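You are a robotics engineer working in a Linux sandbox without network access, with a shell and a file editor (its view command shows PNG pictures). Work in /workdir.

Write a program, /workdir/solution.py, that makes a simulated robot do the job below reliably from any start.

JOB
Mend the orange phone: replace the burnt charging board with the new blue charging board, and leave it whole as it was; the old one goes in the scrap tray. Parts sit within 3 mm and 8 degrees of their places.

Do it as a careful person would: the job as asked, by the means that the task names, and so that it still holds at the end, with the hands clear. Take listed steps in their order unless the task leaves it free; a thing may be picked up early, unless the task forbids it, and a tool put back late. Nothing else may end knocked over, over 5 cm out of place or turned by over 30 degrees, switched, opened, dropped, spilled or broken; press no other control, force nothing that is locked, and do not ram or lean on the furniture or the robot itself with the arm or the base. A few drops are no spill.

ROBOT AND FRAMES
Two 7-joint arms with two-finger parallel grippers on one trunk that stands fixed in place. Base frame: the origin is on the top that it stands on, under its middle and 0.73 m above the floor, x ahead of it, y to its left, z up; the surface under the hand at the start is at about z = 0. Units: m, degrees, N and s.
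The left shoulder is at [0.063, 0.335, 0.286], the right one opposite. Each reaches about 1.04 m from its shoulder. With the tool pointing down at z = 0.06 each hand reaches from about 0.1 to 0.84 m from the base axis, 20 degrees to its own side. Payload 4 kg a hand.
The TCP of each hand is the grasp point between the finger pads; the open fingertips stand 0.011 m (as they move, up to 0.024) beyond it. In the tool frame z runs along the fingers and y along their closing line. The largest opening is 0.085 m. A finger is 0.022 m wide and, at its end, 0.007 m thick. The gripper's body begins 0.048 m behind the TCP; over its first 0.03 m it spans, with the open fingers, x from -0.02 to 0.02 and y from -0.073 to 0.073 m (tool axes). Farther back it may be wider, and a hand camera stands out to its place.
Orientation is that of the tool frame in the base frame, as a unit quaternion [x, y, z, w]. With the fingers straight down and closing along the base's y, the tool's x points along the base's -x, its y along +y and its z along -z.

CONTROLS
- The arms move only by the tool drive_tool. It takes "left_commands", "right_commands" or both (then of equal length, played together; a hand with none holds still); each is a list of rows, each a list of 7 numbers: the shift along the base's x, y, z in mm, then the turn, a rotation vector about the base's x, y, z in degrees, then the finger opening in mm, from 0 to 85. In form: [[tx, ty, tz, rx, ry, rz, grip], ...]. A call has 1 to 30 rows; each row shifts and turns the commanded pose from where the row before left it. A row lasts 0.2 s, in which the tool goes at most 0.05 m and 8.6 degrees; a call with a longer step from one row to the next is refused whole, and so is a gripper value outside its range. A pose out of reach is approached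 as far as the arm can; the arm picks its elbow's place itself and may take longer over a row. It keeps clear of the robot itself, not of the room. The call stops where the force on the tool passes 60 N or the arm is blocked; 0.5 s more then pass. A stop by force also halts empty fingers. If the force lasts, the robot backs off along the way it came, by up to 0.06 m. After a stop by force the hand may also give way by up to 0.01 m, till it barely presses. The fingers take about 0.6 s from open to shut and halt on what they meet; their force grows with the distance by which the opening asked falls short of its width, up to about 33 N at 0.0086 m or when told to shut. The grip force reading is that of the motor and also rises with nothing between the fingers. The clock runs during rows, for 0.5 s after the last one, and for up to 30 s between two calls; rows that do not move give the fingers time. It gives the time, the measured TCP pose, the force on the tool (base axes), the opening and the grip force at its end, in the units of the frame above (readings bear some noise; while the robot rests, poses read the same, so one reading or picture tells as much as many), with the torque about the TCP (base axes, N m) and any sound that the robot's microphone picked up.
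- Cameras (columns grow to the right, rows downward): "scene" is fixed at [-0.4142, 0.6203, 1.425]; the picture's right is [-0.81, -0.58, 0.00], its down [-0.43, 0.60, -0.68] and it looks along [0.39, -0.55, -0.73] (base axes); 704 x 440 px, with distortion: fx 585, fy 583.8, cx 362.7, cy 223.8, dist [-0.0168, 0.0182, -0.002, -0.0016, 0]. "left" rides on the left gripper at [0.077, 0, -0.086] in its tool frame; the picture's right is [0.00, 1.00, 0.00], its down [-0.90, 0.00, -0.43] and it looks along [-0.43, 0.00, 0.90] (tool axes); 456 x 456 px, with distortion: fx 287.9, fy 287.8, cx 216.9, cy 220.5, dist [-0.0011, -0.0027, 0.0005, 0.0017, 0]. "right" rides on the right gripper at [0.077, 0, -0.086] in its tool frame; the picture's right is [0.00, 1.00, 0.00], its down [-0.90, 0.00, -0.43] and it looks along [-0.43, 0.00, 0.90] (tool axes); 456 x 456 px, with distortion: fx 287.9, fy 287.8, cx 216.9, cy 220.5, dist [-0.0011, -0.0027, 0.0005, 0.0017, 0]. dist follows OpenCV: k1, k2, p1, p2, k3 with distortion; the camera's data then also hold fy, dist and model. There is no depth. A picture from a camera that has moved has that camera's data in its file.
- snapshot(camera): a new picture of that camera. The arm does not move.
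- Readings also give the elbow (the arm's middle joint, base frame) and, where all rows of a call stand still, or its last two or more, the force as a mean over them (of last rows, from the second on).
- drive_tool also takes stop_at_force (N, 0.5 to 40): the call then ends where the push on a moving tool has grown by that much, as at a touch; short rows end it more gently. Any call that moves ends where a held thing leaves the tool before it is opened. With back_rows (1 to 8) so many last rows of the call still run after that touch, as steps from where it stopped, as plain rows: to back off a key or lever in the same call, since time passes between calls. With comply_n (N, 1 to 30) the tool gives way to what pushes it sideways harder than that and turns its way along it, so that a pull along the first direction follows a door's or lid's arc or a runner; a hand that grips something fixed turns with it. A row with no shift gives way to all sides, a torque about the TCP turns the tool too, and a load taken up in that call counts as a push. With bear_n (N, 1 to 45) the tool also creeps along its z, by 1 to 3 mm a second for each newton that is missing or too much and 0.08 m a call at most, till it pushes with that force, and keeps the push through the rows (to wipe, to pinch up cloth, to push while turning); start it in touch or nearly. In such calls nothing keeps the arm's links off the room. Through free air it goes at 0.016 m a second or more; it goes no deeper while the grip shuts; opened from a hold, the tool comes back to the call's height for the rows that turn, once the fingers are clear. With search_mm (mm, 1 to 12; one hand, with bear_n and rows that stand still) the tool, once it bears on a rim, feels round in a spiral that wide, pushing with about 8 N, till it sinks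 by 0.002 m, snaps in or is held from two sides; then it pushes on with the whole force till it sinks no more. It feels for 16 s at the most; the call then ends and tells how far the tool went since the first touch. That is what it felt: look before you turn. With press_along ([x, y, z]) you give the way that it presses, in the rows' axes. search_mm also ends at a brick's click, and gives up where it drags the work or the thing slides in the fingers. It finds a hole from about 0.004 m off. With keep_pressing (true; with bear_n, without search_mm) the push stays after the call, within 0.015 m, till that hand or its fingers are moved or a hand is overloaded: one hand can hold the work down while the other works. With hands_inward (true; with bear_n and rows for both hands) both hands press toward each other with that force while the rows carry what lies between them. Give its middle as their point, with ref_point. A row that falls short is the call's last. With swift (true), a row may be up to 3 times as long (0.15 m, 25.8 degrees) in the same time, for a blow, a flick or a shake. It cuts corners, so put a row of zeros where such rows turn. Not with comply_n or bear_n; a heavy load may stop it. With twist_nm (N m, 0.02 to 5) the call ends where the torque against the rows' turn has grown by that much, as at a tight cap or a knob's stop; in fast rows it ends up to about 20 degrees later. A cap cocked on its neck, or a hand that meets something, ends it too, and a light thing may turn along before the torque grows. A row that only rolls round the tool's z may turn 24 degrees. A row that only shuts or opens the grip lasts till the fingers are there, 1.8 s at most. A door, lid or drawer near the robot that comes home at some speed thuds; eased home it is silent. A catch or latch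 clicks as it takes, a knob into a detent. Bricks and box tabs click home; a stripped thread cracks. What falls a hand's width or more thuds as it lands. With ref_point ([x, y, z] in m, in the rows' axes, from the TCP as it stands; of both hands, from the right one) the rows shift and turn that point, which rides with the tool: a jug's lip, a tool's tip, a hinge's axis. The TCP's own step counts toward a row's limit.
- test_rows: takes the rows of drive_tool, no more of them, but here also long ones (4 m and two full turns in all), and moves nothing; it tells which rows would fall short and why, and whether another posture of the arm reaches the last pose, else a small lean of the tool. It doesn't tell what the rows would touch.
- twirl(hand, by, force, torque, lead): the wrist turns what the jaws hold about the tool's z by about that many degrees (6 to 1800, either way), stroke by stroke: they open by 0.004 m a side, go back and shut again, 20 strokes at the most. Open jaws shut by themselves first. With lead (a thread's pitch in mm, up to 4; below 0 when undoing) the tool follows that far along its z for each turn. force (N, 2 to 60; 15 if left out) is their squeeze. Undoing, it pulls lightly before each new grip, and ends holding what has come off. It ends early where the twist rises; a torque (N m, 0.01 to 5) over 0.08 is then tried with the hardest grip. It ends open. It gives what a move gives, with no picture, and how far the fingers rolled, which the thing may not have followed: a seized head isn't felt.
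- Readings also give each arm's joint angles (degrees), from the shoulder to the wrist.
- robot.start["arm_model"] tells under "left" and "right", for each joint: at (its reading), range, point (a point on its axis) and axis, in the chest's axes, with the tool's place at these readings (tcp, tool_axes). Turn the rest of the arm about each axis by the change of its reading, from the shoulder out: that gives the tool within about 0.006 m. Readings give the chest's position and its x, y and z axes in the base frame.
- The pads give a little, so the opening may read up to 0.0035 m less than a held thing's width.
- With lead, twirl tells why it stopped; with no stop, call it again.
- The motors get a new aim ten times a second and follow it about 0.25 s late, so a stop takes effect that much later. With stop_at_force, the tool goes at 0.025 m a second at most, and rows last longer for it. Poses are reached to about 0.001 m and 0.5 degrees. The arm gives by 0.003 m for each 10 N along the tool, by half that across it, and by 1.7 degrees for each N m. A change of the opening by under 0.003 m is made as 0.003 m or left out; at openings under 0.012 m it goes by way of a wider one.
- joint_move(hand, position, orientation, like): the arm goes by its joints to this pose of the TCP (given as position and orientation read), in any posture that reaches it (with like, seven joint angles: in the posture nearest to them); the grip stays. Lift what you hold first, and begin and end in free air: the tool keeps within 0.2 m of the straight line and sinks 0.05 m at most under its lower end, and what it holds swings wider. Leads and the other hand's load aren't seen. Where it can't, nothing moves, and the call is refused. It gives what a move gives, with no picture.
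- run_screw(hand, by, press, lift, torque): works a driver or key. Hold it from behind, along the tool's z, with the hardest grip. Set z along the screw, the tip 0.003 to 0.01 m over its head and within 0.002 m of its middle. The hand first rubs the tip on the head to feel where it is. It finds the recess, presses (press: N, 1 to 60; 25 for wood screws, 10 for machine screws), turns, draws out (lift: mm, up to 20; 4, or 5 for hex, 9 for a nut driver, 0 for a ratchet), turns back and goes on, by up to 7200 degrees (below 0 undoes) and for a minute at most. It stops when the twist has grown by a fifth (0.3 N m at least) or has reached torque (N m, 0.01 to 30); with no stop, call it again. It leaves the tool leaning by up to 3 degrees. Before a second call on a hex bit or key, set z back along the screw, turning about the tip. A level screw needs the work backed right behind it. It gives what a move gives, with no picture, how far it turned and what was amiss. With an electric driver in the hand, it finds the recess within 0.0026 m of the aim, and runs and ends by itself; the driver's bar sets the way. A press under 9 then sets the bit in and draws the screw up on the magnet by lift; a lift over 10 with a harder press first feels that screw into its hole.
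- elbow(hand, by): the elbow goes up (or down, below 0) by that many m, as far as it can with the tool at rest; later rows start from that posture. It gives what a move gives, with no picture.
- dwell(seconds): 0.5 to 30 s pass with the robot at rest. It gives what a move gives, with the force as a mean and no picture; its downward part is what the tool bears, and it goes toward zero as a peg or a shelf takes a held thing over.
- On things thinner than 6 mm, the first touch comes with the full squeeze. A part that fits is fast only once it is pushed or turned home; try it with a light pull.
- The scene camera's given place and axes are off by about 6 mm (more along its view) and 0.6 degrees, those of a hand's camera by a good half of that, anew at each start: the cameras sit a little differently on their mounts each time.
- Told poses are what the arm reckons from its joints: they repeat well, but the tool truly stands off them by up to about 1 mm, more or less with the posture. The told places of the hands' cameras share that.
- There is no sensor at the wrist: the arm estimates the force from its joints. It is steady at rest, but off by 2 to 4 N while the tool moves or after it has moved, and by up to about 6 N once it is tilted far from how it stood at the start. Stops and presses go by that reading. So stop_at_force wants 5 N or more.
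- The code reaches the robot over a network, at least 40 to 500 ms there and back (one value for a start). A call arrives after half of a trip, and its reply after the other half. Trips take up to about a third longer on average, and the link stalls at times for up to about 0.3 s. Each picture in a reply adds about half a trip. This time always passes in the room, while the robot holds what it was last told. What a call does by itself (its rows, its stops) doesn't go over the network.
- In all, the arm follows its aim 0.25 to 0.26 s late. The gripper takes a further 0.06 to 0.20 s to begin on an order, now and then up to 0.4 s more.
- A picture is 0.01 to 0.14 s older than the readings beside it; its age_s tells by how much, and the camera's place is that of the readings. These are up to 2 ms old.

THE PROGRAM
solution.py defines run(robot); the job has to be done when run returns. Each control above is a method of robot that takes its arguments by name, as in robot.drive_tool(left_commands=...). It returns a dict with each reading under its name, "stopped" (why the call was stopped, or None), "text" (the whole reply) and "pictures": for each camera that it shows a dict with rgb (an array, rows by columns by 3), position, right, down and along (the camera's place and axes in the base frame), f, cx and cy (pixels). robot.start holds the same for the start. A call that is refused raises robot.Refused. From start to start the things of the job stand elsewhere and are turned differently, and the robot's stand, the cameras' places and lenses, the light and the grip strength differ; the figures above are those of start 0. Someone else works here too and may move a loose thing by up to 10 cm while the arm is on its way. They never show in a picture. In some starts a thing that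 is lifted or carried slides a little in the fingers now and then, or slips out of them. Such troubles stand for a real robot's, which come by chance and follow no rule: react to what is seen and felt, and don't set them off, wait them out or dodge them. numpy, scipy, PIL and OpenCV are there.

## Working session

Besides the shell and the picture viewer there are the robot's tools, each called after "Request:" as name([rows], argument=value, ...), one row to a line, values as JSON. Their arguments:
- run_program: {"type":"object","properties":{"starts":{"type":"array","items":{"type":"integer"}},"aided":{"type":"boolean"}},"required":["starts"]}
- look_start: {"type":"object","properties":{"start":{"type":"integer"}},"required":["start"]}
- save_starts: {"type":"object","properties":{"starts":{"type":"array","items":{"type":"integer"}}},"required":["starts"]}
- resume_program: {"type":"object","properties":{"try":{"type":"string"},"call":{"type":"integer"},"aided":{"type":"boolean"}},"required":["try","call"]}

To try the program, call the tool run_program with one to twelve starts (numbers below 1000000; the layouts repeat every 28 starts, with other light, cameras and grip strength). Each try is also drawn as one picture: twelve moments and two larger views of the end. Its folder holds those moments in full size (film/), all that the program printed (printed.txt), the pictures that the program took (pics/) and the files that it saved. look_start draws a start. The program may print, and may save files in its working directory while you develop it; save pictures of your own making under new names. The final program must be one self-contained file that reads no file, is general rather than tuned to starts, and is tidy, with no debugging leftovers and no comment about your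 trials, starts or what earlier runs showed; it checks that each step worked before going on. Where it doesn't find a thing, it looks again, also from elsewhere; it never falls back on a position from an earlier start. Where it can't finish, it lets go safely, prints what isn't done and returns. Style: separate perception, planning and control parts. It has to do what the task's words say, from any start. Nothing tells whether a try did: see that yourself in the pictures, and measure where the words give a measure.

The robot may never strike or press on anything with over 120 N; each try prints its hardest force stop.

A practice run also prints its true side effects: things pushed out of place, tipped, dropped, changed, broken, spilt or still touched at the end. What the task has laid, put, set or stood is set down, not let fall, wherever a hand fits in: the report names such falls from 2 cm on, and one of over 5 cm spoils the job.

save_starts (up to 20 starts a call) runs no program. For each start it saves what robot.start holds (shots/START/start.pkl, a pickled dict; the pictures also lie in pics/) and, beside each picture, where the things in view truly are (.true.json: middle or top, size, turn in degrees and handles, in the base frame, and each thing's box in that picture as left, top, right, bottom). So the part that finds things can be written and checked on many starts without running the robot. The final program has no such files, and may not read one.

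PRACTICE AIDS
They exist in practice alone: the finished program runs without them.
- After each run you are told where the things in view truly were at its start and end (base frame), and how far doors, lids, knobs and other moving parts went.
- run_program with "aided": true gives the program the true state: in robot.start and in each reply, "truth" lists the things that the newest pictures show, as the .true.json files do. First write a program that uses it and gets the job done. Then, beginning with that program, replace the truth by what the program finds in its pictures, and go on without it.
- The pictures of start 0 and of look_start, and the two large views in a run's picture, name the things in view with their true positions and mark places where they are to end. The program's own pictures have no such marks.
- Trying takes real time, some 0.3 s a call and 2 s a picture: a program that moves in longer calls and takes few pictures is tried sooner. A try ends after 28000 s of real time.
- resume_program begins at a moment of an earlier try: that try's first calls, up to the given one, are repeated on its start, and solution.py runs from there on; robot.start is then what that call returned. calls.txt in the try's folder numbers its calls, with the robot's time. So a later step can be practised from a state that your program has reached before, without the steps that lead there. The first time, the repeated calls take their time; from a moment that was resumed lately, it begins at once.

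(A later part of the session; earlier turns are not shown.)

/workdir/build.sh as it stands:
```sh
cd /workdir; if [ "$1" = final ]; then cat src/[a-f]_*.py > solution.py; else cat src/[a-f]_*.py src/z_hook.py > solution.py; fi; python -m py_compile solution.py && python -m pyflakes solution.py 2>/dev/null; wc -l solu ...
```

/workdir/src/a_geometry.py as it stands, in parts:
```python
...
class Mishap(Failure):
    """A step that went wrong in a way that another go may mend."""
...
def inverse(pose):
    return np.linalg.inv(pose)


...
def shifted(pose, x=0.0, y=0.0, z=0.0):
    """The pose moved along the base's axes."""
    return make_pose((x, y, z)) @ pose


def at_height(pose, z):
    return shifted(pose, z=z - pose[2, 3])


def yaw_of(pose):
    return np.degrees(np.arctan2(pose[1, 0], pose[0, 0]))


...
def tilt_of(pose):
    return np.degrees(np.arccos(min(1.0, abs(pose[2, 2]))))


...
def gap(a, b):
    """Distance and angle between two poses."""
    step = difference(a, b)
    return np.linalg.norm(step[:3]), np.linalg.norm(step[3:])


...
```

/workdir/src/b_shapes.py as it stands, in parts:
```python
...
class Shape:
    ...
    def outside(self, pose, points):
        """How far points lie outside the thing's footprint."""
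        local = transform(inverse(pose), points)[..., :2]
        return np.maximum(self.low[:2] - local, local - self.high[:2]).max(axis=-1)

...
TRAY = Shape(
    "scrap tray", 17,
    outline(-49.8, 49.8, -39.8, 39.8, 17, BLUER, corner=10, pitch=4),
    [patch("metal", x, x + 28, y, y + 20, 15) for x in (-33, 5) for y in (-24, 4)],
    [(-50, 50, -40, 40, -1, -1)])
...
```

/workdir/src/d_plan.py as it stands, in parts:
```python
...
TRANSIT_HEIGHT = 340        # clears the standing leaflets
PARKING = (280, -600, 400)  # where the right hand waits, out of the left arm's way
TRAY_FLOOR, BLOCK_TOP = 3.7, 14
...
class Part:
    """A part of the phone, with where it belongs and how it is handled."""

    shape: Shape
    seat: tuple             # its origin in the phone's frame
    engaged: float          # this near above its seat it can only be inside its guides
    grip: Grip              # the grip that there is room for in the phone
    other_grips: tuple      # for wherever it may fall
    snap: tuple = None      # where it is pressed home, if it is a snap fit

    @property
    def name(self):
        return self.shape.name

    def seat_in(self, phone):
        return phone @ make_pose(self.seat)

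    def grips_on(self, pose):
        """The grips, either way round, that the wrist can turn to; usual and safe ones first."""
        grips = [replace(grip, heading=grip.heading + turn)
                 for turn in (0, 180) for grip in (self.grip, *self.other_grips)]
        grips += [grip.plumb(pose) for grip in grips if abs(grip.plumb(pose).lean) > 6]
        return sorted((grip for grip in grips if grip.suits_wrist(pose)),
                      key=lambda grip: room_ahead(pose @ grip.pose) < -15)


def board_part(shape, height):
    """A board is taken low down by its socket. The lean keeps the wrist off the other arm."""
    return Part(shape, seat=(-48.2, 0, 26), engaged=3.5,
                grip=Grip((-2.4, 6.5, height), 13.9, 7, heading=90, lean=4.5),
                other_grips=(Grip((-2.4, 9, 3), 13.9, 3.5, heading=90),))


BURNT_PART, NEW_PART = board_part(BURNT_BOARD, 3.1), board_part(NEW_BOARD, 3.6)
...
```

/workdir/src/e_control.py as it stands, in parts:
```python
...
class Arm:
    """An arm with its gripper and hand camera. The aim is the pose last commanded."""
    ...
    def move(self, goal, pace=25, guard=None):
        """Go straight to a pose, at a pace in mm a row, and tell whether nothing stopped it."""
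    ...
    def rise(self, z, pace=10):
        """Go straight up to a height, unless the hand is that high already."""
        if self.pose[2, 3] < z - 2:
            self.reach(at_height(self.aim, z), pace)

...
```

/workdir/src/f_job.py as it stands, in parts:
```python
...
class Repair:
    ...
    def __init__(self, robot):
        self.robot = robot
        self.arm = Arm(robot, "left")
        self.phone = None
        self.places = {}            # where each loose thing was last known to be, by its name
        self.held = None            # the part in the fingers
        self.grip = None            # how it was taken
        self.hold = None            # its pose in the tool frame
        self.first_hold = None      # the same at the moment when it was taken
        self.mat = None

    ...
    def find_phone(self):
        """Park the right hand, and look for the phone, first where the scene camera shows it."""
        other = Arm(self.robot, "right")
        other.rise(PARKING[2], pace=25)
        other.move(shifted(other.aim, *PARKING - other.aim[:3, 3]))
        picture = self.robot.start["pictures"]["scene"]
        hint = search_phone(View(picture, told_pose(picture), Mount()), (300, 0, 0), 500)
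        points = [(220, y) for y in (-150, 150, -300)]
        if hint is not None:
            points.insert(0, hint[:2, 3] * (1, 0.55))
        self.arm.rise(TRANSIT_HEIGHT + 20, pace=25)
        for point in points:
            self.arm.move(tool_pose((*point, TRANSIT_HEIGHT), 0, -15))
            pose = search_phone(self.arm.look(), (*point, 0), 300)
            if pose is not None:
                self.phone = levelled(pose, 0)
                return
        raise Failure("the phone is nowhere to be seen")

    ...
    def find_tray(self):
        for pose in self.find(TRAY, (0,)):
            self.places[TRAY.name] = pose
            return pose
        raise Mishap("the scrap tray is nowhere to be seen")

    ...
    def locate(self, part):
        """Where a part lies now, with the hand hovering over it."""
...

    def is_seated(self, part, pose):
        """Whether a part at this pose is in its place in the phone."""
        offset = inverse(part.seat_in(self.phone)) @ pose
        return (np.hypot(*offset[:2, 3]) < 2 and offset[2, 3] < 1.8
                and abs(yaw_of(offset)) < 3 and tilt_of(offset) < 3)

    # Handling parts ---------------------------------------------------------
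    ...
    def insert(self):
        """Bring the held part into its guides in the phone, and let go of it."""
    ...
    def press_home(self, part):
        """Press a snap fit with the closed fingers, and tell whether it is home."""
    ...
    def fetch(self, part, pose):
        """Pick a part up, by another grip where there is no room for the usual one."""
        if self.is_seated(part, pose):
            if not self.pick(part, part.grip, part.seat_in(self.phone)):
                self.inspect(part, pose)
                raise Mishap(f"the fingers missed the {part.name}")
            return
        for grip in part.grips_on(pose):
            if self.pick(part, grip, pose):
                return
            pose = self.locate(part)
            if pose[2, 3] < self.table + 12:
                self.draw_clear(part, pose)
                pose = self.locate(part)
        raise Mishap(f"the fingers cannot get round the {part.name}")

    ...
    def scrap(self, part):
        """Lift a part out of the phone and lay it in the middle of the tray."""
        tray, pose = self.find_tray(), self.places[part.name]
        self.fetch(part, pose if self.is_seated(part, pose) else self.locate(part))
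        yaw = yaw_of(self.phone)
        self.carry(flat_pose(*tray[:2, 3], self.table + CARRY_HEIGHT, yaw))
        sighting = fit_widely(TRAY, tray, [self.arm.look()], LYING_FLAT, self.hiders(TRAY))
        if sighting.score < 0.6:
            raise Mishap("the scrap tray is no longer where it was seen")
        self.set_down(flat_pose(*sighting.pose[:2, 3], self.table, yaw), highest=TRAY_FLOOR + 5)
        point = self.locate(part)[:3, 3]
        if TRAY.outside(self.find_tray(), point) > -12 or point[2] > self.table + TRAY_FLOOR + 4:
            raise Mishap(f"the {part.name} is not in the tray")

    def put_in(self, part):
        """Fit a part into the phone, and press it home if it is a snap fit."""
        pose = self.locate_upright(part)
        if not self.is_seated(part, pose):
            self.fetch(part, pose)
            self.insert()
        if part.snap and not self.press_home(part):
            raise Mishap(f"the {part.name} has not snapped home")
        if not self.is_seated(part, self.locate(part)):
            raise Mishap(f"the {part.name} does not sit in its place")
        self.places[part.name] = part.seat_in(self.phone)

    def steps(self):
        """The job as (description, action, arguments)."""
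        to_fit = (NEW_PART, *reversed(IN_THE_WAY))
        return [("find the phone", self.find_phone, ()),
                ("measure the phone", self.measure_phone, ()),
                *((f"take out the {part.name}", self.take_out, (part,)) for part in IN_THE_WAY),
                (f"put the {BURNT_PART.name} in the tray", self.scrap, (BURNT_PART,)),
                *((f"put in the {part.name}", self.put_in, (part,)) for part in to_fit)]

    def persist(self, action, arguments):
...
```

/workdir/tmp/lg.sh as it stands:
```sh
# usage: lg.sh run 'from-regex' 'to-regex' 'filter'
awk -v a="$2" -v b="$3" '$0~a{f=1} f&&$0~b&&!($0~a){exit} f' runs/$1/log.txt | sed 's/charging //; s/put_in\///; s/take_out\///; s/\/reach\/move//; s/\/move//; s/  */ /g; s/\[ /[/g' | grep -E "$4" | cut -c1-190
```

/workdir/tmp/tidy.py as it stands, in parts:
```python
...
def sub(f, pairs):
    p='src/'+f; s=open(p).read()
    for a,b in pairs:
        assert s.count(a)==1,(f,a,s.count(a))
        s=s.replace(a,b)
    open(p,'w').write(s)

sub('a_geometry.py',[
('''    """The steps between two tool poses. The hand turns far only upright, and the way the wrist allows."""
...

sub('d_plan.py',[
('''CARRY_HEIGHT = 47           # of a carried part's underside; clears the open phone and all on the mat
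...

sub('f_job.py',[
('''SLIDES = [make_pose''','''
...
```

```bash
cd /workdir && sh tmp/lg.sh 034_start89 'STEP put_in speaker' 'STEP put_in battery' 'VIEW|>>|FAIL|##|lower' | cut -c1-170 | head -60
```

```text
 VIEW 58 call 224 locate_upright/locate/inspect
 VIEW 59 call 226 locate_upright/locate/inspect
 >> inspect ('speaker module', ([308.55, -197.6 , -0.16, 44.7 , -0.02, 0. ]), 'seat', ([144.68, 77.21, -26.21, 44.54, 0.06, -0.05]))
 230 t425 fetch/pick/lower p[309.4 -196. 25.6] h44.7 F[0.5 0. -0.7] o45.8 
 >> pick ('speaker module', True, (2, 0, 3.8), 0)
 ## FORCED DROP speaker module [190.3 -260.83 46.63 8.14 0.02 -0.23]
 !! FAIL put_in the speaker module slipped out of the fingers
 VIEW 60 call 238 locate_upright/locate/inspect
 >> search_view ('speaker module', None)
 >> inspect ('speaker module', None, 'seat', None)
 VIEW 61 call 240 locate_upright/locate/find/survey
 >> search_view ('speaker module', ([206.8 , -188.51, 8.77, 7.72, 10. , -1.36]))
 VIEW 62 call 242 locate_upright/locate/inspect
 >> search_view ('speaker module', None)
 >> inspect ('speaker module', None, 'seat', None)
 VIEW 63 call 244 locate_upright/locate/find/survey
 >> search_view ('speaker module', ([206.73, -190.45, 1.71, 7.26, 7.89, -10.21]))
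 VIEW 64 call 246 locate_upright/locate/inspect
 >> search_view ('speaker module', ([206.24, -188.48, 6.59, 8.83, 1.83, -2.7 ]))
 VIEW 65 call 248 locate_upright/locate/inspect
 >> inspect ('speaker module', ([205.49, -189.03, 5.6 , 9.08, 5.35, -2.68]), 'seat', ([41.65, 86.08, -20.42, 8.91, 5.39, -2.77]))
 252 t498 fetch/pick/lower p[209.7 -187.1 30.6] h8.9 F[0.1 0.2 -0.8] o46.5 
 >> pick ('speaker module', True, (2, 0, 3.8), 0)
 VIEW 66 call 256 insert/measure_hold
 >> measure_hold ('speaker module', ([0.06, -0.07, 0.8 , 0.45, 0.35, 0.31]))
 260 t512 insert/lower p[165.2 -276. 62.5] h-0.1 F[0.9 0.6 -0.4] o42.0 stopped in row 4 F 
 VIEW 67 call 262 insert/measure_hold
 >> measure_hold ('speaker module', ([0.08, -0.18, 0.88, 0.6 , 0.27, 0.33]))
 266 t519 insert/lower p[166.4 -274.6 61.9] h-0.5 F[1.1 1. -0.5] o42.0 stopped in row 3 F 
 VIEW 68 call 268 insert/measure_hold
 >> measure_hold ('speaker module', ([0.03, -0.25, 0.77, 0.54, 0.47, 0.34]))
 272 t526 insert/lower p[168.1 -275.3 61.1] h0.0 F[0. -0.7 2.7] o42.0 stopped in row 4 F 
 VIEW 69 call 274 insert/measure_hold
 >> measure_hold ('speaker module', ([-0.04, -0.16, 0.67, 0.52, 0.69, 0.33]))
 VIEW 70 call 279 insert/measure_hold
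 >> measure_hold ('speaker module', ([0.1 , -0.15, 0.81, 0.61, 0.63, 0.3 ]))
 283 t540 insert/lower p[166.7 -276.9 61.8] h-0.5 F[0.3 0.6 0.2] o42.0 stopped in row 3 F 
 VIEW 71 call 285 insert/measure_hold
 >> measure_hold ('speaker module', ([0.05, -0.16, 0.79, 0.51, 0.67, 0.31]))
 289 t547 insert/lower p[165.3 -274.4 62.5] h-0.2 F[0.8 1.4 -0.2] o42.0 stopped in row 2 F 
 !! FAIL put_in the speaker module does not go into its place
 VIEW 72 call 291 put_aside
 >> free_spot ('speaker module', ([318.07, -203.12, -0.13, 22.16, 0. , 0. ]))
 294 t560 put_aside/set_down/lower p[320.1 -202.5 30.3] h21.4 F[-0.4 0.2 0.5] o42.0 stopped in row 30 F 
 VIEW 73 call 298 locate_upright/locate/inspect
 >> search_view ('speaker module', None)
 >> inspect ('speaker module', None, 'seat', None)
 VIEW 74 call 300 locate_upright/locate/find/survey
 >> search_view ('speaker module', ([320.53, -203.57, 1.02, 20.96, -8.97, -8.52]))
 VIEW 75 call 302 locate_upright/locate/inspect
 >> search_view ('speaker module', None)
 >> inspect ('speaker module', None, 'seat', None)
 VIEW 76 call 304 locate_upright/locate/find/survey
 >> search_view ('speaker module', ([317.7 , -199.64, 7.28, 21.72, -8.04, -5.63]))
 VIEW 77 call 306 locate_upright/locate/inspect
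 >> search_view ('speaker module', None)
 >> inspect ('speaker module', None, 'seat', None)
 VIEW 78 call 308 locate_upright/locate/find/survey
 >> search_view ('speaker module', ([319.36, -202.9 , 3. , 21.55, -8.56, -0.4 ]))
 VIEW 79 call 310 locate_upright/locate/inspect
```

```bash
cd /workdir && cat > tmp/ed1.py <<'E'
exec(open('tmp/tidy.py').read().split("sub('a_geometry.py'")[0])
sub('d_plan.py',[
('''    snap: tuple = None      # where it is pressed home, if it is a snap fit
''','''    snap: tuple = None      # where it is pressed home, if it is a snap fit
    askew: float = 3        # it seems to tilt more than this only if it rides on something
'''),
('''    return Part(shape, seat=(-48.2, 0, 26), engaged=3.5,
''','''    return Part(shape, seat=(-48.2, 0, 26), engaged=3.5, askew=5,
'''),
])
sub('f_job.py',[
('''        self.arm = Arm(robot, "left")
''','''        self.arm, self.idle_arm = Arm(robot, "left"), Arm(robot, "right")
'''),
('''        other = Arm(self.robot, "right")
        other.rise(PARKING[2], pace=25)
        other.move(shifted(other.aim, *PARKING - other.aim[:3, 3]))
''','''        idle = self.idle_arm
        idle.move(at_height(idle.aim, PARKING[2]))
        idle.move(shifted(idle.aim, *PARKING - idle.aim[:3, 3]))
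'''),
('''        self.arm.rise(TRANSIT_HEIGHT + 20, pace=25)
''','''        self.arm.move(at_height(self.arm.aim, TRANSIT_HEIGHT + 20))
'''),
('''    def is_seated(self, part, pose):
        """Whether a part at this pose is in its place in the phone."""
        offset = inverse(part.seat_in(self.phone)) @ pose
        return (np.hypot(*offset[:2, 3]) < 2 and offset[2, 3] < 1.8
                and abs(yaw_of(offset)) < 3 and tilt_of(offset) < 3)
''','''    def is_seated(self, part, pose, slack=1):
        """Whether a part at this pose is in its place in the phone; more slack widens the limits."""
        offset = inverse(part.seat_in(self.phone)) @ pose
        return (np.hypot(*offset[:2, 3]) < 2 * slack and offset[2, 3] < 1.8 * slack
                and abs(yaw_of(offset)) < 3 * slack and tilt_of(offset) < part.askew * slack)

    def is_in_tray(self, part):
        """Look afresh at a part and the tray, and tell whether it lies on the tray's floor."""
        point = self.locate(part)[:3, 3]
        return TRAY.outside(self.find_tray(), point) < -12 and point[2] < self.table + TRAY_FLOOR + 4
'''),
('''            pose = self.locate(part)
            if pose[2, 3] < self.table + 12:
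''','''            before, pose = pose, self.locate(part)
            if gap(before, pose)[0] > 20:
                raise Mishap(f"the {part.name} was no longer where it had been seen")
            if pose[2, 3] < self.table + 12:
'''),
('''        point = self.locate(part)[:3, 3]
        if TRAY.outside(self.find_tray(), point) > -12 or point[2] > self.table + TRAY_FLOOR + 4:
            raise Mishap(f"the {part.name} is not in the tray")
''','''        if not self.is_in_tray(part):
            raise Mishap(f"the {part.name} is not in the tray")

    def check_scrap(self, part):
        """Make sure that a scrapped part has stayed in the tray."""
        if not self.is_in_tray(part):
            self.scrap(part)
'''),
('''            self.insert()
        if part.snap and not self.press_home(part):
            raise Mishap(f"the {part.name} has not snapped home")
        if not self.is_seated(part, self.locate(part)):
''','''            self.insert()
            pose = self.locate(part)
        if part.snap and self.is_seated(part, pose, slack=2.5):
            if not self.press_home(part):
                raise Mishap(f"the {part.name} has not snapped home")
            pose = self.locate(part)
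        if not self.is_seated(part, pose):
'''),
('''                *((f"put in the {part.name}", self.put_in, (part,)) for part in to_fit)]
''','''                *((f"put in the {part.name}", self.put_in, (part,)) for part in to_fit),
                ("check the tray", self.check_scrap, (BURNT_PART,))]
'''),
])
E
python tmp/ed1.py && sh build.sh && awk 'length>100{print FILENAME":"FNR": "length": "$0}' src/[a-f]_*.py; cat tmp/spots.py
```

```text
1598 solution.py
src/f_job.py:184: 101:         """Whether a part at this pose is in its place in the phone; more slack widens the limits."""
src/f_job.py:192: 101:         return TRAY.outside(self.find_tray(), point) < -12 and point[2] < self.table + TRAY_FLOOR + 4
exec(open('tmp/data.py').read())
ims=[]; seen=set()
for d in sorted(sum([glob.glob(a) for a in sys.argv[1:]],[])):
    k=int(d.split('start')[1])%28
    if k in seen or len(glob.glob(d+'/v*.pkl'))<10: continue
    v=next((v for v in run_views(d,5,14) if 'survey' in v.d['tag']),None)
    if v is None or true_pose(v,'tray') is None or true_pose(v,'new blue') is None: continue
    seen.add(k); ph=v.phone
    mat=MatMap(v,ph); mat.update(v,[Solid(ph,CLOSED_PHONE.boxes)])
    others=[(OPEN_PHONE,ph),(TRAY,true_pose(v,'tray')),(NEW_BOARD,true_pose(v,'new blue'))]
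    t=time.time(); laid=[]; ms=[]
    for i in range(3):
        pl=MatPlanner(ph,mat,others+laid); ns=pl._nearest
        def f(*a):
            global last; last=a[3]; return ns(*a)
        pl._nearest=f
        s=next(pl.spots([(p.shape,{p.grip}) for p in IN_THE_WAY[i:]]),None); ms.append(last)
        if s is None: print('NONE'); break
        laid.append((IN_THE_WAY[i].shape,s))
    print(k,f"{time.time()-t:.1f}s",ms,*[pp(s)[[0,1,3]].round().astype(int) for _,s in laid])
    ims.append(draw(v,laid,S=0.6,crop=(230,170,200)))
sheet(ims,7)
```

```bash
cd /workdir && cat > tmp/ed2.py <<'E'
exec(open('tmp/tidy.py').read().split("sub('a_geometry.py'")[0])
sub('f_job.py',[
('''is in its place in the phone; more slack widens the limits."""''','''is in its place in the phone; slack widens the limits."""'''),
('''        point = self.locate(part)[:3, 3]
        return TRAY.outside(self.find_tray(), point) < -12 and point[2] < self.table + TRAY_FLOOR + 4
''','''        point, tray = self.locate(part)[:3, 3], self.find_tray()
        return TRAY.outside(tray, point) < -12 and point[2] < self.table + TRAY_FLOOR + 4
'''),
])
E
python tmp/ed2.py; sed -e 's/^    print(k,f.*/    b=true_pose(v,"new blue")[:2,3]; ds=[]\n    for p,(_,s) in zip(IN_THE_WAY,laid):\n        a=p.seat_in(ph); ds.append(min(p.shape.outside(levelled(advanced(a,u*difference(s,a))),np.r_[b,0]) for u in np.linspace(0,1,30)))\n    print(k,ms,*[pp(s)[[0,1,3]].round().astype(int) for _,s in laid],b.round(),np.round(ds))/' tmp/spots.py > tmp/spots2.py; python tmp/spots2.py 'runs/02*' 'runs/03*'
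```

```text
1 [12, 12, 12] [ 141 -103    0] [ 252 -175    0] [ 114 -181  -45] [ 186. -177.] [-25.  19.  32.]
2 [12, 12, 12] [ 285 -173    0] [ 117 -176    0] [ 123 -101    0] [ 182. -155.] [18. 19. 13.]
4 [12, 12, 12] [ 147 -101    0] [ 282 -179    0] [ 129 -185   90] [ 209. -174.] [-22.  18.  33.]
5 [12, 12, 12] [196 -65   0] [ 316 -191   45] [307 -65   0] [ 268. -135.] [  9.  52. -16.]
6 [12, 12, 12] [ 145 -100    0] [ 133 -181    0] [ 256 -178    0] [ 196. -171.] [-26.  15.  12.]
8 [12, 12, 12] [ 141 -174    0] [ 312 -189    0] [183 -93   0] [ 240. -167.] [17. 20. 34.]
9 [12, 12, 12] [ 141 -161    0] [ 303 -182    0] [183 -80   0] [ 238. -174.] [11. 12. 34.]
10 [12, 12, 12] [141 -66   0] [ 195 -177    0] [ 120 -177    0] [ 263. -179.] [18. 30. 75.]
11 [12, 12, 12] [ 285 -173    0] [ 126 -176    0] [ 147 -104    0] [ 190. -172.] [ 5. 11.  8.]
13 [12, 12, 12] [ 144 -101    0] [ 264 -179    0] [ 132 -185   90] [ 202. -174.] [-26.  16.  28.]
14 [12, 12, 12] [ 179 -170    0] [179 -89   0] [107 -89   0] [ 279. -171.] [29. 45. 89.]
15 [9, 9, 12] [150 -68   0] [ 288 -113    0] [264 -41 -45] [ 242. -174.] [  1. -15.   7.]
16 [12, 12, 12] [144 -86   0] [ 195 -176    0] [ 120 -176    0] [ 276. -170.] [32. 43. 86.]
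17 [12, 12, 12] [147 -92   0] [ 129 -179    0] [ 255 -176    0] [ 194. -165.] [-25.  16.  14.]
18 [12, 12, 12] [ 141 -173    0] [ 312 -188    0] [180 -92   0] [ 242. -170.] [17. 18. 38.]
19 [12, 12, 12] [144 -89   0] [ 252 -176    0] [ 129 -179    0] [ 190. -160.] [-28.  22.  26.]
20 [12, 12, 12] [ 152 -152   90] [257 -65   0] [173 -44  90] [ 228. -140.] [ 11. -17.  19.]
21 [12, 12, 12] [202 -61   0] [ 307 -178    0] [ 310 -103    0] [ 240. -142.] [-23.  27.  -1.]
22 [12, 12, 12] [ 140 -112    0] [ 293 -178    0] [ 155 -184   90] [ 228. -171.] [-3. 13. 33.]
23 [9, 12, 12] [ 282 -173    0] [ 123 -179    0] [ 120 -104    0] [ 184. -148.] [18. 22. 17.]
24 [12, 12, 12] [188 -59   0] [ 296 -110    0] [ 308 -191    0] [ 252. -172.] [ -3. -19.  11.]
25 [12, 12, 12] [174 -62   0] [ 312 -191    0] [ 309 -116    0] [ 246. -132.] [-0. 38.  2.]
26 [12, 12, 12] [ 153 -173    0] [ 312 -188    0] [183 -92   0] [ 248. -178.] [14. 10. 42.]
27 [12, 12, 12] [ 156 -173    0] [180 -92   0] [105 -92   0] [ 252. -181.] [14. 21. 67.]
0 [12, 12, 12] [ 291 -170    0] [258 -89   0] [150 -80   0] [ 196. -141.] [19. 10. 14.]
3 [12, 12, 12] [156 -65   0] [267 -86   0] [ 213 -176    0] [ 280. -169.] [32.  3. 41.]
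7 [9, 12, 12] [ 273 -155   90] [ 132 -176    0] [285 -44  68] [ 197. -181.] [ 21.   8. -10.]
12 [12, 12, 12] [173 -93   0] [ 137 -177    0] [ 278 -102    0] [ 207. -168.] [-27.  19.  -6.]
```

```bash
cd /workdir && sh build.sh
```

```text
1598 solution.py
```

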